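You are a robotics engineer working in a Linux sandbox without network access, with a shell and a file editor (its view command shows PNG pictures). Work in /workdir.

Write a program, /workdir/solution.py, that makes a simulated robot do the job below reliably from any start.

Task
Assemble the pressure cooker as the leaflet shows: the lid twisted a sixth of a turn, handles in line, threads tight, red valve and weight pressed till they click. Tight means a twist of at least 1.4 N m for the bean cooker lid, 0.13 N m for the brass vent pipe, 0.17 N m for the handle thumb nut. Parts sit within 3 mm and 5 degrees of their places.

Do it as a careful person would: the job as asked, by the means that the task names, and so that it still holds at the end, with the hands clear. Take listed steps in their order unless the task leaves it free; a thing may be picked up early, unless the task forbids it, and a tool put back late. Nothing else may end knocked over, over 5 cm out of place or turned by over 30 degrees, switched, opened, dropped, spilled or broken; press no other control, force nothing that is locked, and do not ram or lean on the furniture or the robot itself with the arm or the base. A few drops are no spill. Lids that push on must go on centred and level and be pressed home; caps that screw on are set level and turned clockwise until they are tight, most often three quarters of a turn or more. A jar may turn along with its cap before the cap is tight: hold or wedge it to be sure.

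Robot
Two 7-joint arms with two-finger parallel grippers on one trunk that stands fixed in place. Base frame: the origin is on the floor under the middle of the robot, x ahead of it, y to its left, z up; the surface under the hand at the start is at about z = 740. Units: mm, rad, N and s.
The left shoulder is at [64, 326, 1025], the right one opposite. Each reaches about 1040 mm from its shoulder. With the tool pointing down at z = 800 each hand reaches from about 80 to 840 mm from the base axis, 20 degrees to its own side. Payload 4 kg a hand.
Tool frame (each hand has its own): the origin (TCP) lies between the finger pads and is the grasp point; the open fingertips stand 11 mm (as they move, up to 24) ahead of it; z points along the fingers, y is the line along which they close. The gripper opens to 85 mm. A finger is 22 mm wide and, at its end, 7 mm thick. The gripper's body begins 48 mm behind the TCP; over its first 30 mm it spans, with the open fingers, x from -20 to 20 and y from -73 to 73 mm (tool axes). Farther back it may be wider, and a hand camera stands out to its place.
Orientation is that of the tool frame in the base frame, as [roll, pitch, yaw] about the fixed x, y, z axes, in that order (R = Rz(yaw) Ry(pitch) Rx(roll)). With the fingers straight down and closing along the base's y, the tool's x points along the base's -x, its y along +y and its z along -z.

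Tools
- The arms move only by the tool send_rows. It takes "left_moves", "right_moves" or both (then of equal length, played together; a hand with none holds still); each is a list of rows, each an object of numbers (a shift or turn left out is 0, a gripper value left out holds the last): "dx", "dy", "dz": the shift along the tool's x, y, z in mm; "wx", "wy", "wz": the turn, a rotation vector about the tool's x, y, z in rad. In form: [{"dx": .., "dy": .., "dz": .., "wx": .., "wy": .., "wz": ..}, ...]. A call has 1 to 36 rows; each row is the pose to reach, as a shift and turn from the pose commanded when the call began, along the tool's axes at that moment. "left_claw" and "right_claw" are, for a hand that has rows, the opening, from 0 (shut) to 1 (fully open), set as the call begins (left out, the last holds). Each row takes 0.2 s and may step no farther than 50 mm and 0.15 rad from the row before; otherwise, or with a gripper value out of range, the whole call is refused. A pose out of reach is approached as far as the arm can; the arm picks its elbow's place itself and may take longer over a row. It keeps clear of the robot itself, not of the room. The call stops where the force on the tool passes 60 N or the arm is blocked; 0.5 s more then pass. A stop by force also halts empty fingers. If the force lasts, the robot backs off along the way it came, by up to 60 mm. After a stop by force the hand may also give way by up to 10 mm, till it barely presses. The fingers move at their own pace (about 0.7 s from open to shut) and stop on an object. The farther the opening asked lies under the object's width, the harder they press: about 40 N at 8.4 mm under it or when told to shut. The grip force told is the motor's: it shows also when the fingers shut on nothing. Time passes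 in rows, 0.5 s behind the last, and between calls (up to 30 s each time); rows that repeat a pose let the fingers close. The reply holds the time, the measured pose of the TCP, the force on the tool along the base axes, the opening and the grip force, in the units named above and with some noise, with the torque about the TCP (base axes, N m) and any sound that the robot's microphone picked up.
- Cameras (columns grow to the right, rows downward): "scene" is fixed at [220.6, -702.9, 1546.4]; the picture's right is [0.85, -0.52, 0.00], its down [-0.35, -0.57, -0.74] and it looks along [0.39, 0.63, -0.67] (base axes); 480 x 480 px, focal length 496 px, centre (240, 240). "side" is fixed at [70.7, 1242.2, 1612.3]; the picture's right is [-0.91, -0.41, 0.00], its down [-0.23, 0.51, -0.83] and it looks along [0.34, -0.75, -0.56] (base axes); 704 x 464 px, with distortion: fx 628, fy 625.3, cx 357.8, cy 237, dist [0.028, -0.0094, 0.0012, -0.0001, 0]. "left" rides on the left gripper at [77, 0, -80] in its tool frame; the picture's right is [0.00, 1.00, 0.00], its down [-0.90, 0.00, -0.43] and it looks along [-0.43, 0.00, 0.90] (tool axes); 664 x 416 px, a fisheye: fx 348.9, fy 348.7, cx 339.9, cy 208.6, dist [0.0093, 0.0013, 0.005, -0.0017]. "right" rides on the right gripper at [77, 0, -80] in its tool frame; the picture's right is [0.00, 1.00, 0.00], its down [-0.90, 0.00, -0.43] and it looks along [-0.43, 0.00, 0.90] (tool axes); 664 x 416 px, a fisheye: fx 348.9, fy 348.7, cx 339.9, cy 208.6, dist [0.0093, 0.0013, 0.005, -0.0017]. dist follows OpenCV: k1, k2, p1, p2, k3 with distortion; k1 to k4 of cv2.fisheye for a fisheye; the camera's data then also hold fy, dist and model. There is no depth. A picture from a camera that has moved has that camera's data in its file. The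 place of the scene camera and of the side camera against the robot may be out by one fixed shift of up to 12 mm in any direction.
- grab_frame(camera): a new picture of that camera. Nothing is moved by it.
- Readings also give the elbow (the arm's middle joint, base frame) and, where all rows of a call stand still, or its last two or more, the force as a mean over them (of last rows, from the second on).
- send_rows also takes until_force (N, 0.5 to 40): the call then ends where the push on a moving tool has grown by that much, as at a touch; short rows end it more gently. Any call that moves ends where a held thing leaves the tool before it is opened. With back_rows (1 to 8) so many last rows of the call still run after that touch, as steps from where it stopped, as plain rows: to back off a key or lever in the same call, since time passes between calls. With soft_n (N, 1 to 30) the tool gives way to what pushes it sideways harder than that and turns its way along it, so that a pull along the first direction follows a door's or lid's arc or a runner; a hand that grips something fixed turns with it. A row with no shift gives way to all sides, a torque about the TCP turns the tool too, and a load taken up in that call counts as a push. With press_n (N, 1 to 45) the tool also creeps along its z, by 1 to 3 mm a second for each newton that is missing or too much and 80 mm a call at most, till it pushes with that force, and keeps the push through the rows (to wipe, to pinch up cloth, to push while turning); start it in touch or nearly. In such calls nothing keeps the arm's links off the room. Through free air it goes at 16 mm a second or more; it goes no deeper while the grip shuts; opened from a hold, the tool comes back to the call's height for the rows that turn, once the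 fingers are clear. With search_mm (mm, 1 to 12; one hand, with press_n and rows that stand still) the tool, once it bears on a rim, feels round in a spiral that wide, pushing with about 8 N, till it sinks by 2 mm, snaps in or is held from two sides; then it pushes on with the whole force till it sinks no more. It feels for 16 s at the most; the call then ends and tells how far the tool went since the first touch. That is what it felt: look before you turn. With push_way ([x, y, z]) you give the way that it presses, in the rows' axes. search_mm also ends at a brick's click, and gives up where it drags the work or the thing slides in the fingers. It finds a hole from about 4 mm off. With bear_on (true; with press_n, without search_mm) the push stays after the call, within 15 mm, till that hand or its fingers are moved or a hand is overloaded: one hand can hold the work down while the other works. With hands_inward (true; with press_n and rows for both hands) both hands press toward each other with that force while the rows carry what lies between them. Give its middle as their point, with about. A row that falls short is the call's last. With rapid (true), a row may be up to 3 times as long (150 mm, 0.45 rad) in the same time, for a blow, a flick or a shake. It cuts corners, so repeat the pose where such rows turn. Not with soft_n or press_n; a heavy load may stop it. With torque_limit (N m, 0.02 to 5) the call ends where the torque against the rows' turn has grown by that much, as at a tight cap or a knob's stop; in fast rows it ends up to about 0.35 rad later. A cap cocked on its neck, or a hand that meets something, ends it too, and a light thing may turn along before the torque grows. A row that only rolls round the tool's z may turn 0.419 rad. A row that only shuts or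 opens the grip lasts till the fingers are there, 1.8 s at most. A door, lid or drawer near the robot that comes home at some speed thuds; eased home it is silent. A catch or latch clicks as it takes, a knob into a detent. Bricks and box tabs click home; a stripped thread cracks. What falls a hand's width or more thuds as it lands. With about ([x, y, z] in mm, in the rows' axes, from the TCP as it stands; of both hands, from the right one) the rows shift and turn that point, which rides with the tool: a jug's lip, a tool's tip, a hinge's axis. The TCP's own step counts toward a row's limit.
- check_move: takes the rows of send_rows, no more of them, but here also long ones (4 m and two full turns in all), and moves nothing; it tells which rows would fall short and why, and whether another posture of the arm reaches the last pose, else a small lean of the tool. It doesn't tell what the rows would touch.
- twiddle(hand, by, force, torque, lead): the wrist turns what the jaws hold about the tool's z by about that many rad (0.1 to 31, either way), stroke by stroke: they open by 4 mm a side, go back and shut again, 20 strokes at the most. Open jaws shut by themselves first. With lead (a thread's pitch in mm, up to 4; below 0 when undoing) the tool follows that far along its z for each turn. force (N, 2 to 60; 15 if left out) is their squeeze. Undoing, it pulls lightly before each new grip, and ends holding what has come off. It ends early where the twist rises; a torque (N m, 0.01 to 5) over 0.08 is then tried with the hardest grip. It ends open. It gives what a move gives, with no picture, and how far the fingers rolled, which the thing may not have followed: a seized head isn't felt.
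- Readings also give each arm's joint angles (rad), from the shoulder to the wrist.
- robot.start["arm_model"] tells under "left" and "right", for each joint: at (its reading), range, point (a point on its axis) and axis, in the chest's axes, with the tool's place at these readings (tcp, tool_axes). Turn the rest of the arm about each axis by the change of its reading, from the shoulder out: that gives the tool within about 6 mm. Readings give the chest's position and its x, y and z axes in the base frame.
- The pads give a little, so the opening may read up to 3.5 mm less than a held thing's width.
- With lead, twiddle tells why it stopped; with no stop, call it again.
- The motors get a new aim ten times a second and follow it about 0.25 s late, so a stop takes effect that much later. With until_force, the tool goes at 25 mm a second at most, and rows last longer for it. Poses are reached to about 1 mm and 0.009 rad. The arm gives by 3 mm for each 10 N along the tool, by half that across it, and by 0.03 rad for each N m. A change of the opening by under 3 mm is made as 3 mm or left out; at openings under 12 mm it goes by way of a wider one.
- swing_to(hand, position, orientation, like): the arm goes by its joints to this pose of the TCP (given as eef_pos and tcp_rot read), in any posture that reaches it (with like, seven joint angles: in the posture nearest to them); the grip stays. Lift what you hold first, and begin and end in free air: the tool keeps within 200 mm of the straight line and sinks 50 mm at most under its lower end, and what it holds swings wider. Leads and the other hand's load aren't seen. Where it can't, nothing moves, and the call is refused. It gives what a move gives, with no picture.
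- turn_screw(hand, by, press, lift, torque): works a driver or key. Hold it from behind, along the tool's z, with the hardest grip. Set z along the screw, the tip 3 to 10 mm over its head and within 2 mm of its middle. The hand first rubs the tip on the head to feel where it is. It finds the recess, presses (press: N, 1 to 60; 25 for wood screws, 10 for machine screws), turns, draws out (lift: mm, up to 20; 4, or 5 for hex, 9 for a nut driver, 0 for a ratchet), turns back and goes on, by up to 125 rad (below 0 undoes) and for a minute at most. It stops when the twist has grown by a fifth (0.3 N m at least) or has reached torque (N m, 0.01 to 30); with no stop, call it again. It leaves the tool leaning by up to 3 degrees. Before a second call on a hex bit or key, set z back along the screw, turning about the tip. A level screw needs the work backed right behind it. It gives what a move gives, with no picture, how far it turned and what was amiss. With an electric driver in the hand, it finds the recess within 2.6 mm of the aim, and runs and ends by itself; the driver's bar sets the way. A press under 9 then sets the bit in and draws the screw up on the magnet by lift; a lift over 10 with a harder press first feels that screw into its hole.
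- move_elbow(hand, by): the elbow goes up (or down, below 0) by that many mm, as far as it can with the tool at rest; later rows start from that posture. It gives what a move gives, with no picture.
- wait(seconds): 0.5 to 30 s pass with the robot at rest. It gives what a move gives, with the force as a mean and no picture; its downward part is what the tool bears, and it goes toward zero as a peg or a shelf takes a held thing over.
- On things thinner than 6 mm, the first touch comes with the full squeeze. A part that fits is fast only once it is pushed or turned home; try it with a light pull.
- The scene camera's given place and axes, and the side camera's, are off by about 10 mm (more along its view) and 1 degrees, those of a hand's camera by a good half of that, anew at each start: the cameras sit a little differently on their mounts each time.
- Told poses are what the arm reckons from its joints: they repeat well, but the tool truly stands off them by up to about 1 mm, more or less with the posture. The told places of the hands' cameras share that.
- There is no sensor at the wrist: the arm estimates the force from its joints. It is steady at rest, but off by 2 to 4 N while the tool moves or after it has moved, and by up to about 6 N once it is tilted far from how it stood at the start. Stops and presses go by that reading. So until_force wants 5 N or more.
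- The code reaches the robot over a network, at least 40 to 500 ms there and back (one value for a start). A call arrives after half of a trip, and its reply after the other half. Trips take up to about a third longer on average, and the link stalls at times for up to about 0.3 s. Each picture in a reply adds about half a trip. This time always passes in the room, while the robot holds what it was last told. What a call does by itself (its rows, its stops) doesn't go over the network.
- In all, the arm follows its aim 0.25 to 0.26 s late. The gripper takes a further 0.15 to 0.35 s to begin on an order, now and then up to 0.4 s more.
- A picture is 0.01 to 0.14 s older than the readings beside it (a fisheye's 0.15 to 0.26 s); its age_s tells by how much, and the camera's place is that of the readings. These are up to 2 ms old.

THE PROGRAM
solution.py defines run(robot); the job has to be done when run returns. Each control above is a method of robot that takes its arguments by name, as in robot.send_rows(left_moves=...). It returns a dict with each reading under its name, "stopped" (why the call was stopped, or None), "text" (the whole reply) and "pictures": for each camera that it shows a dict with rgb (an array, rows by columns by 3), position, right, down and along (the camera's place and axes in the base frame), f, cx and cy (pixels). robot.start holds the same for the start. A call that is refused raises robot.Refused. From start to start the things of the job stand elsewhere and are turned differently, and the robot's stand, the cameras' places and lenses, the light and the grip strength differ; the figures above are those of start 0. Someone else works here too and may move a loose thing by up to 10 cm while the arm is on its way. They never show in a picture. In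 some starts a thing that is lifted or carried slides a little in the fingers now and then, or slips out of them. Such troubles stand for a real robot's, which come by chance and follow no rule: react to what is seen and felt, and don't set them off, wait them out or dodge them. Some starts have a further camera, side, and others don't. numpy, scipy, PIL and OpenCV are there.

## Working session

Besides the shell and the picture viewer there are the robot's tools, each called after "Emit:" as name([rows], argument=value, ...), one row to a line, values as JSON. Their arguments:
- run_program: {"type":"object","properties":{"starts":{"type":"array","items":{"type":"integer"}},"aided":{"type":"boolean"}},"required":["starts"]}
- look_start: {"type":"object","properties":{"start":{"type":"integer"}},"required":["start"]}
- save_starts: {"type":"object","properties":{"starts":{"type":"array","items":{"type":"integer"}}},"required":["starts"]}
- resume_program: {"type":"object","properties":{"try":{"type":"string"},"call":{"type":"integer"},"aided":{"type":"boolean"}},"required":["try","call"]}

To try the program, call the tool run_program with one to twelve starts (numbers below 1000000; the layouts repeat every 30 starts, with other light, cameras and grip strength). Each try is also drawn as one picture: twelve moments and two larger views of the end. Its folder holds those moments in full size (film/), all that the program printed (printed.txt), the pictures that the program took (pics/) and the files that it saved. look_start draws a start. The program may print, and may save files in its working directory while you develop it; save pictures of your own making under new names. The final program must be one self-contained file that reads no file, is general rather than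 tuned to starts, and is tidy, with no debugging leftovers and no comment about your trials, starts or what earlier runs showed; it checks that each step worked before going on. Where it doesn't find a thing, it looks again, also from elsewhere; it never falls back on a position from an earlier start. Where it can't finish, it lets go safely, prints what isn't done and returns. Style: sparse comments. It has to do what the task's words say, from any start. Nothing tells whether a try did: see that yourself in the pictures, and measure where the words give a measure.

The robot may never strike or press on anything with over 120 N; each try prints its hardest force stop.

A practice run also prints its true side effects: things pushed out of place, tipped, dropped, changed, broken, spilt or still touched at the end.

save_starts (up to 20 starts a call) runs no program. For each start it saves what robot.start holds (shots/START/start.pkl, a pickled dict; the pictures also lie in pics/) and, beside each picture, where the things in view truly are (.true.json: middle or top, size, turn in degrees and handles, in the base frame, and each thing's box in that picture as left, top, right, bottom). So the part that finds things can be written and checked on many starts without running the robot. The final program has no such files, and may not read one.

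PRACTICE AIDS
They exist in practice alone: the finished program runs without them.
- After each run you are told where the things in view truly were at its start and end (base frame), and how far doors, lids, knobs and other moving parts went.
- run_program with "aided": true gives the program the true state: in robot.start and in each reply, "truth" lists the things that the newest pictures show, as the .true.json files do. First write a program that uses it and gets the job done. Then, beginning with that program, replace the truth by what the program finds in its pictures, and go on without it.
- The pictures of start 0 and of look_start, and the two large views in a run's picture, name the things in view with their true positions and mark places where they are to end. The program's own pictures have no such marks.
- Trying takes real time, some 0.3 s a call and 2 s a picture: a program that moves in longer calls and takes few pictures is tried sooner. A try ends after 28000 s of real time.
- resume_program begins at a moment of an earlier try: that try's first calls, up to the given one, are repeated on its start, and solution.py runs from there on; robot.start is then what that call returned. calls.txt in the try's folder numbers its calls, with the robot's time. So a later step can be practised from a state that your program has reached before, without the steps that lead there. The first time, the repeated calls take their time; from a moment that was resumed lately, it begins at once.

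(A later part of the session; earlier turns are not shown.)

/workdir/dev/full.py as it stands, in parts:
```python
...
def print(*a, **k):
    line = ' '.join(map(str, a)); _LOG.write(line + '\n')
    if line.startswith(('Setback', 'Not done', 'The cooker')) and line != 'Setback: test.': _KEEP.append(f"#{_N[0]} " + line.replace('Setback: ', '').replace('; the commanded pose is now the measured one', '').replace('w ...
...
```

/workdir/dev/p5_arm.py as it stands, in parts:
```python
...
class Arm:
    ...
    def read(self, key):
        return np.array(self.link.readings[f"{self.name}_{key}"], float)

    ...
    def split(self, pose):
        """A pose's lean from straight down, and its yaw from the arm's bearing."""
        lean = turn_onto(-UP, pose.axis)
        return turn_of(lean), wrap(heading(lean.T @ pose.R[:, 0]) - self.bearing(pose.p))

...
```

```bash
cd /workdir && cat dev/p9_job.py
```

```text
# ---------------------------------------------------------------- the job

LID_TURN, LID_TORQUE = 60 * DEG, 2.1
SNAPPING = {"valve": (12, 20, 30), "weight": (12, 20)}  # the forces that a grip passes on without sliding far
SAG = 0.12  # the arm gives sideways under a push, so the push leans the other way
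AHEAD = np.array([10.0, 0, 0])

# Where a part goes on the lid: how far along it, the height of the rim or stud that it must pass, how much lower it
# has surely done so, its height at home, and the twist with which it is screwed on.
Seat = collections.namedtuple("Seat", "x top entry home torque")
SEATS = {
    "handle": Seat(STUD_X, 65.7, 6, PLATE_TOP, 0), "nut": Seat(STUD_X, 65.7, 3, 53.4, 0.26),
    "valve": Seat(SOCKET_X, 39.1, -2, 31.5, 0), "washer": Seat(0, 53, 3, BOSS_TOP, 0),
    "pipe": Seat(0, 53, 2.3, 44.3, 0.24), "weight": Seat(0, 80.3, 6, 58.5, 0),
}
PROBES = [(0, 0), (0, 4), (0, 0)] + [r * way(a * DEG)[:2] for r, step in ((1.3, 60), (2.5, 40)) for a in range(0, 360, step)]


def seat_poses(name, place):
    """The poses in which a thing is at home on a pot or, if it belongs on the lid, on a lid."""
    if name == "lid":
        return [place @ level(UP * LID_Z, LID_TURN)]
    home = UP * POT_LEDGE if name == "ring" else [SEATS[name].x, 0, SEATS[name].home]
    return [place @ level(home, yaw) for yaw in np.arange(0, 360, 360 if name == "handle" else 15) * DEG]


def bracket_grip(lid):
    return hand(lid([72, 0, 28.5 + tip_reach(21)]), lid.yaw)


def pot_grip(pot):
    return hand(pot([222, 0, 104]), pot.yaw, -25 * DEG)


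def handle_grip(lid):
    return hand(lid([225, 0, 55]), lid.yaw, -35 * DEG)


def works(action):
    """Does something and tells whether it went through. A search or plan that comes up empty is a setback too."""
    try:
        action()
    except (Trouble, ValueError, LookupError) as trouble:
        print(f"Setback: {trouble}.")
        return False
    return True


class Assembly(Handler):
    @staticmethod
    def can_mount(arm, name, pot, pitch=20 * DEG):
        p = pot([SEATS[name].x + HOLDS[name].along, 0, LID_Z + SEATS[name].home + HOLDS[name].tips + 70])
        yaws = (pot.yaw, pot.yaw + math.pi) if name == "handle" else (arm.bearing(p),)
        return any(arm.reaches(hand(p, yaw, lean)) for yaw in yaws for lean in {0, 0 if name in PLUMB else pitch})

    def workable(self, pot):
        """Whether the arms reach all that is left to do on a pot that stands so."""
        grips = [bracket_grip(pot @ level(UP * LID_Z, yaw)) + UP * 25 for yaw in (LID_TURN, 0)]
        if self.scene.host == "pot" and not (self.left.reaches(*grips) and self.right.reaches(pot_grip(pot) + UP * 50)):
            return False
        screwed = [name for name, seat in SEATS.items() if seat.torque and name not in self.scene.joined]
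        if not all(self.can_mount(self.left, name, pot) and self.right.reaches(handle_grip(pot) + UP * (LID_Z + 55))
                   for name in screwed):
            return False
        return all(any(self.can_mount(arm, name, pot) for arm in self.arms) for name in SEATS if name not in self.scene.joined)

    def hindrances(self, now, goal, others):
        """What sliding the pot to a goal costs, and the things that are to be taken out of its way first."""
        shift, cost, blockers = (goal.p - now.p)[:2], 0, []
        for name, points in others.items():
            off = points[:, :2] - now.p[:2]
            along = np.clip(off @ shift / (shift @ shift + 1e-9), 0, 1)
            swept = np.linalg.norm(off - along[:, None] * shift, axis=1).min()
            hit = swept < min(104, np.linalg.norm(off, axis=1).min() - 1)
            if name in SEATS:
                x, y, _ = goal.inv(self.scene.poses[name]([HOLDS[name].along, 0, 0]))
                hit |= min(math.hypot(x, y) - 107, math.hypot(max(abs(x - 175) - 70, 0), y) - 15) < 68
                arm = self.nearer_arm(points[0])
                cost += (900 if name in self.stuck else 200) * (not self.can_mount(arm, name, goal + AHEAD))
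                cost += 15 * (not self.can_mount(arm, name, goal, 0))
            if hit:
                cost += 4000 if name in ("board", *self.stuck) else 60 if name in SEATS else 300
                blockers += [name] * (name != "board")
        return cost, blockers

    def plan_pot(self):
        """The best place for the pot, and the things to be taken out of its way."""
        scene, best = self.scene, (math.inf, None, [])
        now = level(at(scene.poses[scene.host].p, TABLE), scene.poses[scene.host].yaw)
        others = {name: scene.cloud(name)[::3] for name in scene.poses if name != scene.host}
        moves = grid((260, 13), (220, 13), (30 * (scene.host == "pot"), 15))
        efforts = 0.3 * np.hypot(*moves.T[:2]) + 2 * np.abs(moves[:, 2]) + 150 * moves.any(1)
        for effort, (x, y, yaw) in zip(np.sort(efforts), moves[np.argsort(efforts)]):
            goal = level(now.p + [x, y, 0], now.yaw + yaw * DEG)
            if effort > best[0] or goal.p[0] < self.table[0, 0] + 85:
                continue
            if scene.host == "lid" and not any(arm.reaches(bracket_grip(goal) + UP * (LID_Z + 30)) for arm in self.arms):
                continue
            workable = self.workable(goal + AHEAD * (effort > 0))
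            if workable or self.stuck:
                cost, blockers = self.hindrances(now, goal, others)
                best = min(best, (effort + cost + 2000 * (not workable), goal, blockers), key=lambda plan: plan[0])
        if best[1] is None:
            raise Trouble("there is no place for the pot that both arms reach")
        return best[1:]

    def plan_drag(self, goal):
        """A grip at the side that leads when the pot is slid."""
        name, pose, choices = self.scene.host, self.scene.poses[self.scene.host], []
        grips, width = [level(pose.p, pose.yaw) @ grip for grip in plain_grips(name)], HOLDS[name].width
        if name == "lid":
            grips, width = [bracket_grip(pose), bracket_grip(pose).turned(UP * math.pi)], 30 if "handle" in self.scene.joined else 21
        for grip, arm in itertools.product(grips, self.arms):
            end = (goal + UP * (pose.p[2] - TABLE)) @ pose.inv @ grip
            side = unit(at(end.p - goal.p, 0))
            if (name == "lid" or side @ way(goal.yaw) < 0.7) and arm.reaches(end, end + UP * 25):
                choices.append((40 * side @ unit(at(goal.p - pose.p, 0)) - arm.strain(grip), arm, grip, width))
        return self.best_grip(name, choices)

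    def place_pot(self):
        """Slides the pot to where both arms can work on it."""
        scene, name = self.scene, self.scene.host
        for _ in range(4):
            self.locate(name)
            goal, blockers = self.plan_pot()
            shift = at(goal.p - scene.poses[name].p, 0)
            self.reserved = np.concatenate([goal(COOKER) - shift * s for s in np.linspace(0, 1, 6)])
            for other in blockers:
                if self.plan_shift(other):
                    self.shift(other, self.ways_to(other, seat_poses(other, goal + UP * LID_Z * (other in SEATS))))
            self.reserved = goal(COOKER)
            self.stuck.clear()
            if norm(shift) < 1 and abs(wrap(goal.yaw - scene.poses[name].yaw)) < DEG:
                return
            plan = self.reach_for(name, lambda: self.plan_drag(goal))
            arm, held = plan.arm, plan.arm.load.pose
            arm.move((goal + UP * ((arm.aim @ held).p[2] - TABLE)) @ held.inv, step=5, pivot=held.p, until_force=25)
            self.release(arm, plan.width + 20, arm.pose @ held)
        raise Trouble("the pot did not stay where it was put")

    def ready_pot(self):
        pose = self.scene.poses.get(self.scene.host) or self.locate(self.scene.host)
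        if self.stuck or not self.workable(level(at(pose.p, TABLE), pose.yaw)):
            self.place_pot()
        return self.scene.poses[self.scene.host]

    def aim_load(self, arm, seats, height):
        """Brings the load over one of its seats. Gives the tool pose that puts it there."""
        for _ in range(2):
            seat = self.best_seat(arm, arm.load.pose, seats)
            if seat is None:
                raise Trouble(f"the place of the {arm.load.name} is out of reach")
            self.travel(arm, raised(arm, seat @ arm.load.pose.inv + UP * height))
            before, held = arm.load.pose, self.check_load(arm)
            if norm(before.p - held.p) < 3:
                break
        return seat @ held.inv

    def feel(self, arm, tools, top, entry):
        """Lowers the load gently at one tool pose after the other till it passes what lies top above it."""
        tops = []
        for tool in tools:
            arm.approach(tool + UP * (max(tops, default=top) + 3))
            arm.move(tool - UP * 3, step=1.5, until_force=6, settle=0)
            height = arm.pose.p[2] - tool.p[2]
            if not self.holds(arm):
                break
            if height < max(tops, default=top) - entry:
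                return height
            tops.append(height)
            arm.go(arm.aim + UP * 5, step=5)
        raise Trouble(f"the {arm.load.name} did not go on")

    def is_in_pot(self, name):
        """Whether the ring or the lid lies centred and level at its height in the pot."""
        pose, pot = self.scene.poses.get(name), self.scene.poses.get("pot")
        height, slack = (POT_LEDGE, 2.4) if name == "ring" else (LID_Z, 3.8)
        return bool(pose and pot) and max(norm((pose.p - pot.p)[:2]), abs(pose.p[2] - pot.p[2] - height), 100 * pose.tilt) < slack

    def set_ring(self):
        arm = self.fetch("ring", seat_poses("ring", self.ready_pot()))
        pot = self.locate("pot", arm)
        tool = self.aim_load(arm, seat_poses("ring", pot), 35)
        tool += UP * max(0.5, pot.p[2] + POT_TOP + 0.8 - lowest(tool, arm.gap))
        arm.approach(tool + UP * 9)
        arm.move(tool, step=1.5, until_force=6)
        self.release(arm, 22, pot + UP * POT_LEDGE)
        return arm

    def seal(self):
        arm = None if self.is_in_pot("ring") else self.set_ring()
        pose, score = self.scene.settle("ring", self.locate("pot", arm) + UP * POT_LEDGE, self.views)
        if score > 0.15:
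            self.scene.poses["ring"] = pose
        else:
            self.locate("ring", arm)
        if not self.is_in_pot("ring"):
            raise Trouble("the ring does not lie on the ledge")
        self.scene.attach("ring", "pot")

    def set_lid(self):
        self.ready_pot()
        seats = seat_poses("lid", self.locate("pot", self.left))
        arm = self.fetch("lid", seats)
        tool = self.aim_load(arm, seats, 35)
        tools = [tool.turned(UP * yaw * DEG) + np.r_[shift, 0] for shift, yaw in
                 (((0, 0), 0), ((0, 0), 2), ((0, 0), -2), ((2, 0), 0), ((-2, 0), 0), ((0, 2), 0), ((0, -2), 0))]
        self.feel(arm, tools, 7, 3.5)
        self.release(arm, 25, arm.pose @ arm.load.pose)

    def view_closed_pot(self):
        """Finds the lid, and the pot under it by its handle. Gives the angle from the one to the other."""
        scene, pot = self.scene, self.scene.poses["pot"]
        lid = self.locate("lid", self.left, [70, -40 * math.sin(scene.poses["lid"].yaw - pot.yaw), 115])
        if abs(lid.p[2] - TABLE - LID_Z) < 3.5:
            poses = [level(at(lid.p, TABLE), pot.yaw + yaw * DEG) for yaw in (0, -2, 2, -4, 4)]
            slack = (0.3, 0.3, 0.3, 1e-4, 1e-4, 0.1)
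            scene.poses["pot"] = max((scene.rate("pot", pose, self.views, slack) for pose in poses), key=lambda t: t[1])[0]
        if not self.is_in_pot("lid"):
            raise Trouble("the lid does not sit on the pot")
        return wrap(lid.yaw - scene.poses["pot"].yaw)

    def clamp(self, arm, name, grip_of, width):
        """Shuts a hand on the closed pot, at a place given by the pose of the lid or the pot."""
        known = self.scene.poses[name]
        self.travel(arm, raised(arm, grip_of(known) + UP * 55), width + 22, alone=arm is self.right)
        pose, score = self.scene.rate(name, known, [arm.look()], (2, 2, 0.1, 1e-4, 1e-4, 0.02), (6, 3, 2))
        grip = grip_of(pose if name == "lid" and score > KINDS[name].least else known)
        arm.go(grip + UP * 35, step=15)
        arm.move(grip, step=4, until_force=9)
        if norm(arm.pose.p - grip.p) > 3 or abs(arm.jaws(0) - width) > 4:
            raise Trouble(f"the {arm.name} hand has no hold on the {name}")

    def unclamp(self, opening):
        self.left.jaws(opening)
        self.right.jaws(52)
        for arm in self.arms:
            arm.aim = arm.pose
            arm.go(arm.aim + UP * 25, raised(arm, arm.aim + UP * 60), step=12)

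    def twist_lid(self):
        """The right hand holds the pot by its handle while the left one turns the lid by its bracket."""
        scene, left = self.scene, self.left
        self.clamp(self.right, "pot", pot_grip, 29)
        self.clamp(left, "lid", bracket_grip, 21)
        lid, tight = scene.poses["lid"], False
        to_go, about = wrap(lid.yaw - scene.poses["pot"].yaw), left.pose.inv(at(lid.p, left.pose.p[2]))
        while to_go > -0.3 and not tight:
            step, more = 0.14 if to_go > 0.45 else 0.05, {"press_n": 8} if to_go > 0.65 else {}
            reply = left.send([row(vector=UP * step / 2)] + [row(vector=UP * step)] * 5, about=about.tolist(), **more)
            twist = left.read("moment")[2] + np.cross(left.pose.p - lid.p, left.read("mean force"))[2] / 1000
            to_go, tight = to_go - step, abs(twist) > LID_TORQUE
            if reply["stopped"]:
                break
        scene.poses["lid"] = level(lid.p, scene.poses["pot"].yaw + max(to_go, 0))
        self.unclamp(58)
        return tight

    def close(self):
        if not self.is_in_pot("lid"):
            self.set_lid()
        self.view_closed_pot()
        if not (self.twist_lid() and abs(self.view_closed_pot()) < 3.5 * DEG):
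            raise Trouble("the lid is not tight with the handles in line")
        self.scene.attach("pot", "lid")

    def miss(self, name):
        """How far a part is beside its seat and above it."""
        lid, pose, seat = self.scene.poses.get("lid"), self.scene.poses.get(name), SEATS[name]
        if not (lid and pose):
            return math.inf, math.inf
        pose = lid.inv @ righted(name, pose)
        askew = pose.tilt > 5 * DEG or name == "handle" and abs(pose.yaw) > 3 * DEG
        return math.inf if askew else math.hypot(pose.p[0] - seat.x, pose.p[1]), pose.p[2] - seat.home

    def insert(self, name):
        """Brings a part onto its stud or into its socket. Gives the arm, which still holds it."""
        seat = SEATS[name]
        arm, top = self.fetch(name, seat_poses(name, self.ready_pot())), seat.top - seat.home
        lid = self.locate("lid", arm, [seat.x + HOLDS[name].along, 0, seat.top + 10 + HOLDS[name].tips])
        tool = self.aim_load(arm, seat_poses(name, lid), top + 14)
        height = self.feel(arm, [tool + level(UP, tool.yaw).R[:, :2] @ probe for probe in PROBES], top, seat.entry)
        if name == "handle" and height > 8:
            tool = Pose(at(arm.pose.p, tool.p[2]), tool.R)
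            tools = [tool.turned(UP * yaw * DEG, lid([seat.x, 0, 0])) for yaw in (1, -1, 2, -2, 3, -3)]
            self.feel(arm, tools, height, 5)
        return arm

    def twiddle(self, arm, by):
        """Runs a thread down lightly. Tells whether it has met resistance."""
        stopped = self.link.call("twiddle", hand=arm.name, by=by, force=15, torque=0.08, lead=1.0)["stopped"]
        arm.aim = arm.pose
        return bool(stopped)

    @staticmethod
    def wrench(arm, torque, opening):
        """One firm stroke in small steps. Tells whether the twist has grown by the torque."""
        def step():
            arm.send([row(vector=UP * 0.05)] * 3)
            return arm.read("moment")[2]

        arm.go(hand(arm.aim.p, arm.bearing(arm.aim.p) + 0.9), opening=opening)
        idle = np.mean([step() for _ in range(5)])
        arm.jaws(0)
        twists = [idle] * 2
        while len(twists) < 30 and np.mean(twists[-3:]) < idle + torque:
            twists.append(step())
        arm.jaws(opening)
        return np.mean(twists[-3:]) >= idle + torque

    def press(self, arm, forces):
        """Presses down ever harder till there is a click, and eases off."""
        push = (unit(-UP - SAG * way(arm.bearing(arm.aim.p))) @ arm.aim.R).tolist()
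        for force in forces:
            if not self.link.clicked:
                arm.rest(6, press_n=force, push_way=push)
        arm.rest(6, press_n=2, push_way=push)

    def fasten(self, arm):
        """Starts the load's thread or presses it in, if it needs that, and lets go."""
        name = arm.load.name
        seat, home = SEATS[name], seat_poses(name, self.scene.poses["lid"])[0]
        if seat.torque:
            self.twiddle(arm, 10)
        elif name in SNAPPING:
            self.link.clicked = False
            self.press(arm, SNAPPING[name])
        self.release(arm, HOLDS[name].width + 16, home + UP * 3 * bool(seat.torque))

    def push_home(self, name):
        """Presses on a part's top with shut fingers. Gives the arm."""
        top = self.scene.poses[name]([0, 0, SHAPES[name].cloud[:, 2].max() + tip_reach(0)])
        arm = self.nearer_arm(top)
        tool = hand(top, arm.bearing(top))
        self.travel(arm, raised(arm, tool + UP * 35), 0)
        arm.approach(tool + UP * 5)
        arm.move(tool - UP * 3, step=1.5, until_force=6, settle=0)
        self.press(arm, (12, 20, 30, 38, 45))
        arm.go(raised(arm, arm.aim + UP * 40), step=12)
        return arm

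    def view_part(self, name, arm):
        """Finds a part that should be on its seat."""
        scene, seat = self.scene, SEATS[name]
        homes = seat_poses(name, self.locate("lid", arm, [seat.x, 0, seat.top + 25]))
        lifts = np.arange(0, seat.top - seat.home, 0.5)[:, None] * UP
        pose = best_scan(SHAPES[name], homes[:4 if name == "pipe" else 1], self.views, lifts)
        slack = FREE if name == "handle" else (1, 1, 2, 1e-4, 1e-4, 0.3)
        pose, score = scene.rate(name, pose, self.views, slack, (4, 3, 2))
        if score > 0.2:
            scene.poses[name] = pose
        else:
            self.locate(name)

    def tighten(self, name):
        """The right hand holds the cooker by the lid's handle while the left one screws a part tight."""
        scene, seat, hold = self.scene, SEATS[name], HOLDS[name]
        height = seat.home + self.miss(name)[1] + hold.tips + tip_reach(hold.width)
        self.clamp(self.right, "lid", handle_grip, 30)
        self.clamp(self.left, "lid", lambda lid: hand(lid([seat.x, 0, height]), self.left.bearing(lid.p)), hold.width)
        tight = any(self.twiddle(self.left, 20) and self.wrench(self.left, seat.torque, hold.width + 16) for _ in range(5))
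        scene.poses[name] = seat_poses(name, scene.poses["lid"])[0]
        self.unclamp(hold.width + 16)
        if not tight:
            raise Trouble(f"the {name} did not get tight")

    def is_on(self, name):
        beside, above = self.miss(name)
        return beside < 2.5 and above < SEATS[name].top - SEATS[name].home + 0.5

    def is_home(self, name):
        beside, above = self.miss(name)
        return beside < 2 and abs(above) < 1.8

    def mount(self, name):
        seat, arm = SEATS[name], self.left
        if max(np.abs(self.miss(name))) < 40:
            self.view_part(name, arm)
        if not (self.is_on(name) if seat.torque or name in SNAPPING else self.is_home(name)):
            arm = self.insert(name)
            self.fasten(arm)
            self.view_part(name, arm)
        if self.is_on(name) and seat.torque:
            self.tighten(name)
            self.view_part(name, self.left)
        if self.is_on(name) and name in SNAPPING and not (self.link.clicked and self.is_home(name)):
            self.link.clicked = False
            self.view_part(name, self.push_home(name))
        if not self.is_home(name):
            raise Trouble(f"the {name} is not home")
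        self.scene.attach(name, "lid")
        self.link.clicked = False

    def attempt(self, step):
        """Carries out a step, anew if it goes wrong. Tells whether it worked."""
        self.tried = []
        for _ in range(8):
            if works(step):
                return True
            for _ in range(3):
                if works(self.recover):
                    break
        return False


def run(robot):
    job = Assembly(robot)
    steps = [("finding the parts", job.survey), ("placing the pot", job.place_pot), ("the ring", job.seal),
             ("the lid", job.close)] + [(f"the {name}", functools.partial(job.mount, name)) for name in SEATS]
    steps.append(("taking the hands away", job.recover))
    for k, (_, step) in enumerate(steps):
        if not job.attempt(step):
            print("Not done: " + ", ".join(what for what, _ in steps[k:]) + ".")
            return
    print("The cooker is assembled.")
```

```bash
cd /workdir && W=220 dev/L 063 234 485 502; echo ------; W=220 dev/L 063 236 655 680
```

```text
  #485 1199.6 send r {'claw': 1.0} p[615.5,-540.2,820.9] F[0.9,0.7,-2.0] M[-0.11,0.03,-0.11] g85.1/0.0 
  #486 look right
  #487 1202.1 send r {'claw': 1.0} p[615.8,-539.7,821.2] F[0.3,-0.3,-1.5] M[-0.04,-0.06,-0.1] g85.1/0.0 right hand out of reach,approached as far as the arm can: row 7 (row 7: joint 7 at its end (1 is at the shoulder); s
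  #488 look right
   examine pipe: [ 614.7 -540.5  739.5] yaw 28.7 tilt 0.0 err [-0.3 -0.5 -0.5] [#488 t1202.1]
  #489 1207.6 send r {'claw': 0.41} p[616.2,-540.5,811.0] F[0.6,1.1,-3.3] M[-0.18,-0.1,-0.01] g35.7/0.0 
  #490 look right
  #491 1209.5 send r  p[615.1,-541.1,791.2] F[1.7,0.4,-1.0] M[-0.21,0.12,-0.06] g35.7/0.1 
  #492 1211.9 send r {'until_force': 9} p[614.8,-540.6,766.3] F[1.4,0.9,-1.2] M[-0.15,0.21,0.02] g35.3/0.1 
  #493 1213.3 send r {'claw': 0.0} p[614.8,-540.5,766.4] F[1.4,0.9,-1.1] M[-0.12,0.2,0.02] g19.4/35.3 
  #494 1214.2 send r  p[614.8,-540.5,766.4] F[1.4,0.9,-1.1] M[-0.11,0.22,0.03] g19.4/34.7 
   grip pipe right [ 614.7 -540.5  766.3] yaw -16.3 tilt 180.0 w19 o35 final True gap 19.4 held [-0.   0.  26.8] yaw -31.4 tilt 179.7 [#494 t1214.2]
  #495 1216.2 send r  p[615.3,-540.8,811.6] F[1.0,0.5,-0.4] M[-0.13,-0.01,-0.12] g19.4/34.8 
  #496 1221.3 send r  p[535.5,-202.4,972.0] F[0.0,-0.4,-0.6] M[-0.02,-0.27,-0.03] g19.4/35.0 
Setback: the right arm fell short.
== recover  [#496 t1221.3]
  #497 1222.4 send l  p[430.3,460.2,1080.1] F[1.8,2.0,0.9] M[-0.35,0.33,0.14] g85.1/0.0 
  #498 1223.4 send r  p[535.5,-202.7,971.9] F[0.0,-0.5,-0.7] M[-0.03,-0.26,-0.02] g19.4/34.5 
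  #499 1226.0 send r {'until_force': 25} p[531.1,-204.3,1011.7] F[2.3,1.9,0.1] M[-0.32,0.09,-0.09] g19.4/35.0 
== put right [#499 t1226.0]
  #500 1230.0 send r  p[641.6,-460.7,801.7] F[1.8,-0.7,-1.6] M[0.06,0.08,-0.02] g19.4/34.3 
  #501 1231.6 send r  p[631.2,-464.8,781.5] F[1.7,0.8,-2.5] M[-0.25,0.16,-0.03] g19.4/34.8 
  #502 1234.3 send r {'until_force': 5} p[630.8,-464.6,766.4] F[0.4,-0.6,-1.1] M[0.15,0.0,0.02] g19.4/35.1 row 11: FORCE; 
------
  #655 1537.8 send r  p[585.0,-390.3,799.1] F[-0.5,-0.4,2.5] M[0.13,-0.13,-0.08] g33.6/0.0 
  #656 1540.1 send r {'until_force': 9} p[586.1,-390.6,773.9] F[0.8,-1.4,0.9] M[0.33,-0.07,-0.01] g33.6/0.1 
  #657 1541.5 send r {'claw': 0.0} p[586.2,-390.6,774.1] F[0.8,-1.5,1.1] M[0.33,-0.09,0.0] g17.7/41.8 
  #658 1542.4 send r  p[586.1,-390.6,774.1] F[0.8,-1.4,1.3] M[0.31,-0.06,0.0] g17.7/41.5 
   grip valve right [ 585.8 -390.3  774.1] yaw -0.0 tilt 180.0 w17.5 o33.5 final True gap 17.7 held [-0.2  0.  34. ] yaw 0.2 tilt 179.8 [#658 t1542.4]
  #659 1544.4 send r  p[586.0,-390.3,819.0] F[-1.5,-1.0,-0.7] M[0.21,-0.43,-0.25] g17.7/41.7 
  #660 1549.4 send r  p[558.2,-47.4,979.4] F[-1.7,0.2,-0.5] M[0.08,-0.38,-0.07] g17.7/41.7 
  #661 1551.8 send r  p[543.9,125.4,959.5] F[-0.5,-0.2,1.2] M[0.1,-0.26,-0.15] g17.7/41.7 
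  #662 look right
  #663 1555.9 send r  p[545.5,124.6,959.9] F[-1.2,-0.5,-0.5] M[0.06,-0.35,-0.09] g17.7/41.6 
  #664 look right
  #665 1560.1 send r  p[545.2,124.7,959.7] F[-0.1,-0.3,-0.6] M[0.02,-0.07,-0.19] g17.7/41.7 
  #666 look right
   examine lid: NONE leads ['[529.8 136.1 855.6] yaw -69.3 tilt 0.0'] guess [545.8  70.  855.7] yaw -88.8 tilt 0.0 true c[540.0, 109.0, 888.0] s[272.0, 214.0, 66.0] yaw -69.0 [#666 t1560.1]
  #667 1569.2 send r  p[506.5,182.6,959.0] F[0.5,0.3,-0.6] M[-0.01,-0.16,-0.04] g17.7/41.9 
  #668 look right
  #669 1573.4 send r  p[506.0,182.9,959.3] F[-2.3,0.7,-0.6] M[0.05,-0.45,-0.13] g17.7/42.2 
  #670 look right
  #671 1577.6 send r  p[506.3,182.9,959.0] F[0.9,-1.2,0.2] M[0.18,-0.08,-0.07] g17.7/41.9 
  #672 look right
   examine lid: [529.8 135.9 855.6] yaw -69.2 tilt 0.0 err [ 0.2 -0.2  0.6] -0.2 [#672 t1577.6]
Setback: the place of the valve is out of reach.
== recover  [#672 t1577.6]
  #673 1582.9 send l  p[429.8,460.0,1080.1] F[0.1,-0.6,-2.4] M[0.14,-0.03,0.05] g85.1/0.1 
  #674 1583.8 send r  p[506.3,182.9,958.9] F[0.9,-1.1,0.1] M[0.21,-0.08,-0.08] g17.7/41.6 
  #675 1586.4 send r {'until_force': 25} p[506.5,182.6,999.2] F[1.8,-0.7,-1.9] M[0.11,0.02,-0.2] g17.7/41.9 
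== put right [#675 t1586.4]
  #676 1591.5 send r  p[574.2,-202.3,939.8] F[0.3,0.1,-1.0] M[0.07,-0.02,-0.06] g17.7/41.6 
  #677 1593.8 send r  p[584.6,-269.8,809.4] F[0.2,-1.0,0.9] M[0.26,-0.11,-0.08] g17.7/42.0 
  #678 1595.4 send r  p[585.4,-270.4,787.7] F[-1.2,0.8,0.0] M[-0.11,-0.38,0.05] g17.7/42.1 
  #679 1598.0 send r {'until_force': 5} p[586.1,-270.2,774.3] F[0.5,0.5,0.4] M[0.04,-0.08,0.09] g17.7/41.4 row 10: FORCE; 
  #680 1599.1 send r {'claw': 0.37} p[586.2,-270.1,774.3] F[0.6,0.4,0.1] M[0.05,-0.08,0.09] g31.3/0.1 
```

```bash
cd /workdir && mkdir -p dev/old063 && cp dev/p[1-9]_*.py dev/old063/ && cat dev/p[1-9]_*.py > /tmp/final.py && (python3 -m pyflakes /tmp/final.py 2>&1 | head); python3 - <<'E'
import ast,re,collections
src=open('/tmp/final.py').read()
t=ast.parse(src)
words=collections.Counter(re.findall(r'[A-Za-z_]\w*',src))
for n in ast.walk(t):
    if isinstance(n,(ast.FunctionDef,ast.ClassDef)) and words[n.name]<2: print('unused def',n.name)
for n in t.body:
    if isinstance(n,ast.Assign):
        for x in ast.walk(n.targets[0]):
            if isinstance(x,ast.Name) and words[x.id]<2: print('unused const',x.id)
    if isinstance(n,(ast.Import,ast.ImportFrom)):
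        for a in n.names:
            if words[a.asname or a.name]<2: print('unused import',a.name)
for f in ast.walk(t):
    if isinstance(f,ast.FunctionDef):
        st=set();ld=set()
        for x in ast.walk(f):
            if isinstance(x,ast.Name): (st if isinstance(x.ctx,ast.Store) else ld).add(x.id)
        args={a.arg for a in f.args.args}
        u=(st|args)-ld-{'_','self'}
        if u: print(f.name,f.lineno,'unused',u)
        glob={n.name for n in t.body if isinstance(n,(ast.FunctionDef,ast.ClassDef))}
        sh=(st|args)&glob
        if sh: print(f.name,f.lineno,'shadows',sh)
for i,l in enumerate(src.split('\n'),1):
    if len(l)>120: print(i,len(l),l.strip()[:90])
print(len(src.split('\n')), src.count('#'))
E
```

```text
python3.13: No module named pyflakes
unused def run
unused def __call__
unused def __matmul__
unused def __add__
unused def __sub__
unused def forward
finger_shape 239 shadows {'row'}
painted 445 shadows {'around'}
crosswise 182 shadows {'row'}
places 1410 shadows {'ranked'}
405 122 J = np.c_[across, np.cross(points - pose.p, across), np.cross(across, points - view.tool.p
548 122 response = sum(cv2.filter2D(chart[..., k], -1, weights[..., k], borderType=cv2.BORDER_CONS
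659 123 self.tip = Pose(np.array(model["tcp"]) + chest, Rotation.from_matrix(np.transpose(model["t
932 122 centre, lay = at(middle("handle", guess), TABLE + height), Pose(R=turn([roll, 0, 0])) @ Po
949 128 before, now = (fit(shape, pose, some, (1, 1, 0.1, 1e-4, 1e-4, 1e-3), (3, 2), covers)[1] fo
978 131 fits.append(fit(SHAPES[name], best_scan(SHAPES[name], poses, best_views(views, pose.p) or 
1058 121 """What was found over the table's height, clear of the trunk and with a share of the leas
1248 130 ways += [(pose.axis * side, pose([[76.5, 0, length / 2]] * 7) + UP * 12.5, length, 0) for 
1270 123 if abs(pitch / DEG - 8) < 49 + 2 * slack and (name == "washer" or lowest(tool, width + 14)
1300 121 plans.append((worth + slack + 1.5 * min(room, above, 8), Plan(arm, grip, width, opening, f
1363 122 if name == "washer" and pose.tilt < 4 * DEG:  # so thin that the fingers go past it or dow
1441 125 tips = [hand(middle(name, pose), heading(pose.axis * side), pitch * DEG) for side, pitch i
1456 121 and all(obstacles.room(tool + UP * rise, width + 14, arm.load, 0, 0) > 7 for rise in (0, 4
1526 125 PROBES = [(0, 0), (0, 4), (0, 0)] + [r * way(a * DEG)[:2] for r, step in ((1.3, 60), (2.5,
1575 127 return all(any(self.can_mount(arm, name, pot) for arm in self.arms) for name in SEATS if n
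1607 121 if scene.host == "lid" and not any(arm.reaches(bracket_grip(goal) + UP * (LID_Z + 30)) for
1622 133 grips, width = [bracket_grip(pose), bracket_grip(pose).turned(UP * math.pi)], 30 if "handl
1688 130 return bool(pose and pot) and max(norm((pose.p - pot.p)[:2]), abs(pose.p[2] - pot.p[2] - h
1728 123 scene.poses["pot"] = max((scene.rate("pot", pose, self.views, slack) for pose in poses), k
1871 123 tight = any(self.twiddle(self.left, 20) and self.wrench(self.left, seat.torque, hold.width
1926 23
```

```bash
cd /workdir && cat dev/sub.py && cat dev/full.py | head -80 && ls runs | tail -3 && ls runs/063_start242
```

```text
def sub(f,a,b):
    s=open(f).read(); assert s.count(a)==1,(f,a,s.count(a)); open(f,'w').write(s.replace(a,b))
def between(f,a,b,new):
    s=open(f).read(); i=s.index(a); j=s.index(b,i); open(f,'w').write(s[:i]+new+s[j:])


def _wrap(cls, name, before=None, after=None):
    f = getattr(cls, name)
    def g(self, *a, **k):
        if before: before(self, *a, **k)
        r = f(self, *a, **k)
        if after: after(self, r, *a, **k)
        return r
    setattr(cls, name, g)
def _short(a): return ' '.join(x if isinstance(x, str) else x.name for x in a if isinstance(x, (str, Arm)))
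def _clock(self): return f"[#{_N[0]} t{self.link.readings.get('clock')}]"
def _tr(n):
    t = TRUTH.get(n)
    return f"true c{t['centre']} s{t['size']} yaw {t.get('yaw')}" if t else ''
def _err(self, n, pose):
    if n not in TRUTH: return ''
    t = TRUTH[n]; c = pose(SHAPES[n].cloud)
    if n in SMALL: d = (c.min(0)+c.max(0))/2 - t['centre']; return f"err {d}"
    tp = true_pose(n); return f"err {pose.p - tp.p} {wrap(pose.yaw - tp.yaw)/DEG:.1f}"
for _n in ('survey','place_pot','seal','close','set_lid','twist_lid','mount','insert','shift','recover','put','tighten','press','push_home','sweep'):
    _wrap(Assembly, _n, before=lambda self, *a, _n=_n, **k: print(f"== {_n} {_short(a)} {_clock(self)}"))
_wrap(Assembly, 'examine', after=lambda self, r, n, *a, **k: print(f"   examine {n}: " + (f"{ps(r[0])} {_err(self, n, r[0])}" if r[0] else f"NONE leads {[ps(p) for p in r[1]]} guess {ps(a[0])} {_tr(n)}"), _clock(self)))
_wrap(Assembly, 'survey', after=lambda self, r: [print(f"   {n}: {ps(p)} {_err(self, n, p)}") for n, p in self.scene.poses.items()])
_wrap(Assembly, 'plan_pot', after=lambda self, r: print(f"   plan_pot {ps(r[0])} {r[1]}"))
_wrap(Assembly, 'reach_for', after=lambda self, r, n, *a: print(f"   grip {n} {r.arm.name} {ps(r.grip)} w{r.width} o{r.opening} final {r.final} gap {r.arm.gap} held {ps(r.arm.load.pose)}", _clock(self)))
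_wrap(Assembly, 'check_load', after=lambda self, r, arm: print(f"   load {ps(r)} {_err(self, arm.load.name, arm.pose @ r)}", _clock(self)))
_wrap(Assembly, 'view_closed_pot', after=lambda self, r: print(f'   closed {r/DEG:.1f} pot', _err(self, 'pot', self.scene.poses['pot'])))
_wrap(Assembly, 'feel', after=lambda self, r, *a: print(f"   feel -> {r:.1f}", _clock(self)))
_wrap(Assembly, 'miss', after=lambda self, r, n: print(f"   miss {n} {r[0]:.1f} {r[1]:.1f}"))
import time as _time, traceback as _tb, builtins as _b
_LOG = open('log.txt', 'w', buffering=1); _KEEP = []
def print(*a, **k):
    line = ' '.join(map(str, a)); _LOG.write(line + '\n')
    if line.startswith(('Setback', 'Not done', 'The cooker')) and line != 'Setback: test.': _KEEP.append(f"#{_N[0]} " + line.replace('Setback: ', '').replace('; the commanded pose is now the measured one', '').replace('was stopped: stopped in row', 'row')[:110])
def _verdict():
    if 'lid' not in TRUTH: return ''
    pot, lid = true_pose('pot'), true_pose('lid'); out = [f"lid {norm((lid.p-pot.p)[:2]):.0f}/{lid.p[2]-pot.p[2]-116:.0f}/{wrap(lid.yaw-pot.yaw)/DEG:.0f}"]
    for n, s in SEATS.items():
        q = lid.inv(true_pose(n).p); out.append(f"{n[:3]} {math.hypot(q[0]-s.x, q[1]):.0f}/{q[2]-s.home:.0f}")
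    return ' '.join(out)
_wr = Assembly.wrench
def _wrench(arm, torque, opening):
    seq, send = [], arm.send
    def s2(rows, *a, **k):
        r = send(rows, *a, **k)
        if len(rows) == 3 and rows[0]['wz'] == 0.05: seq.append(round(100 * arm.read('moment')[2]))
        if 'heard' in r['text']: seq.append(re.search('heard:.*', r['text'])[0])
        return r
    arm.send = s2; QUIET[0] = True
    try: r = _wr(arm, OVER or torque, opening)
    finally: del arm.send; QUIET[0] = False
    print('   wrench', r, ' '.join(map(str, seq[:5])), '|', ' '.join(map(str, seq[5:])))
    return r or (OVER and max(x for x in seq if not isinstance(x, str)) > 35)
Assembly.wrench = staticmethod(_wrench); OVER = 0
_run = run
def run(robot):
    t0 = _time.process_time()
    try: _run(robot)
    except Exception: _LOG.write(_tb.format_exc()); _KEEP.append(_tb.format_exc()[-600:])
    _b.print('\n'.join(_KEEP[-12:])); _b.print('cpu', round(_time.process_time() - t0), _verdict())
_works = works
def works(action):
    def inner():
        try: action()
        except (ValueError, LookupError): _LOG.write(_tb.format_exc()); _KEEP.append('BUG ' + _tb.format_exc()[-400:]); raise
    return _works(inner)
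063_start240
063_start241
063_start242
calls.txt
film
film.png
log.txt
pics
printed.txt
solution.py
v0005.pkl
v0008.pkl
v0011.pkl
v0014.pkl
v0016.pkl
v0018.pkl
v0020.pkl
v0024.pkl
v0026.pkl
v0028.pkl
v0030.pkl
v0034.pkl
v0036.pkl
v0038.pkl
v0042.pkl
v0044.pkl
v0046.pkl
v0048.pkl
v0050.pkl
v0052.pkl
v0058.pkl
v0060.pkl
v0062.pkl
v0065.pkl
v0071.pkl
v0082.pkl
v0084.pkl
v0086.pkl
v0089.pkl
v0104.pkl
v0106.pkl
v0108.pkl
v0112.pkl
v0114.pkl
v0116.pkl
v0119.pkl
v0126.pkl
v0128.pkl
v0130.pkl
v0133.pkl
v0142.pkl
v0144.pkl
v0146.pkl
v0151.pkl
v0153.pkl
v0155.pkl
v0157.pkl
v0159.pkl
v0161.pkl
v0163.pkl
v0171.pkl
v0180.pkl
v0182.pkl
v0184.pkl
v0189.pkl
v0195.pkl
v0223.pkl
v0225.pkl
v0227.pkl
v0229.pkl
v0231.pkl
v0233.pkl
v0235.pkl
v0237.pkl
v0239.pkl
v0241.pkl
v0243.pkl
v0245.pkl
v0247.pkl
v0249.pkl
v0255.pkl
v0258.pkl
v0260.pkl
v0262.pkl
v0265.pkl
v0275.pkl
v0277.pkl
v0279.pkl
v0283.pkl
v0285.pkl
v0287.pkl
v0289.pkl
v0302.pkl
v0304.pkl
v0306.pkl
v0308.pkl
v0316.pkl
v0318.pkl
v0320.pkl
v0322.pkl
v0332.pkl
v0334.pkl
v0336.pkl
v0339.pkl
v0345.pkl
v0378.pkl
v0380.pkl
v0382.pkl
v0388.pkl
v0390.pkl
v0392.pkl
v0394.pkl
v0402.pkl
v0404.pkl
v0406.pkl
v0408.pkl
v0421.pkl
v0423.pkl
v0425.pkl
v0427.pkl
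v0429.pkl
v0431.pkl
v0433.pkl
v0441.pkl
v0443.pkl
v0445.pkl
v0447.pkl
v0456.pkl
v0458.pkl
v0460.pkl
v0462.pkl
v0464.pkl
v0466.pkl
v0468.pkl
v0481.pkl
v0483.pkl
v0485.pkl
v0487.pkl
v0500.pkl
v0502.pkl
v0504.pkl
v0506.pkl
v0514.pkl
v0516.pkl
v0518.pkl
v0520.pkl
v0530.pkl
v0532.pkl
v0534.pkl
v0537.pkl
v0543.pkl
v0581.pkl
v0583.pkl
v0585.pkl
v0591.pkl
v0593.pkl
v0595.pkl
v0597.pkl
v0604.pkl
v0606.pkl
v0608.pkl
v0610.pkl
v0623.pkl
v0625.pkl
v0627.pkl
v0641.pkl
v0643.pkl
v0645.pkl
```

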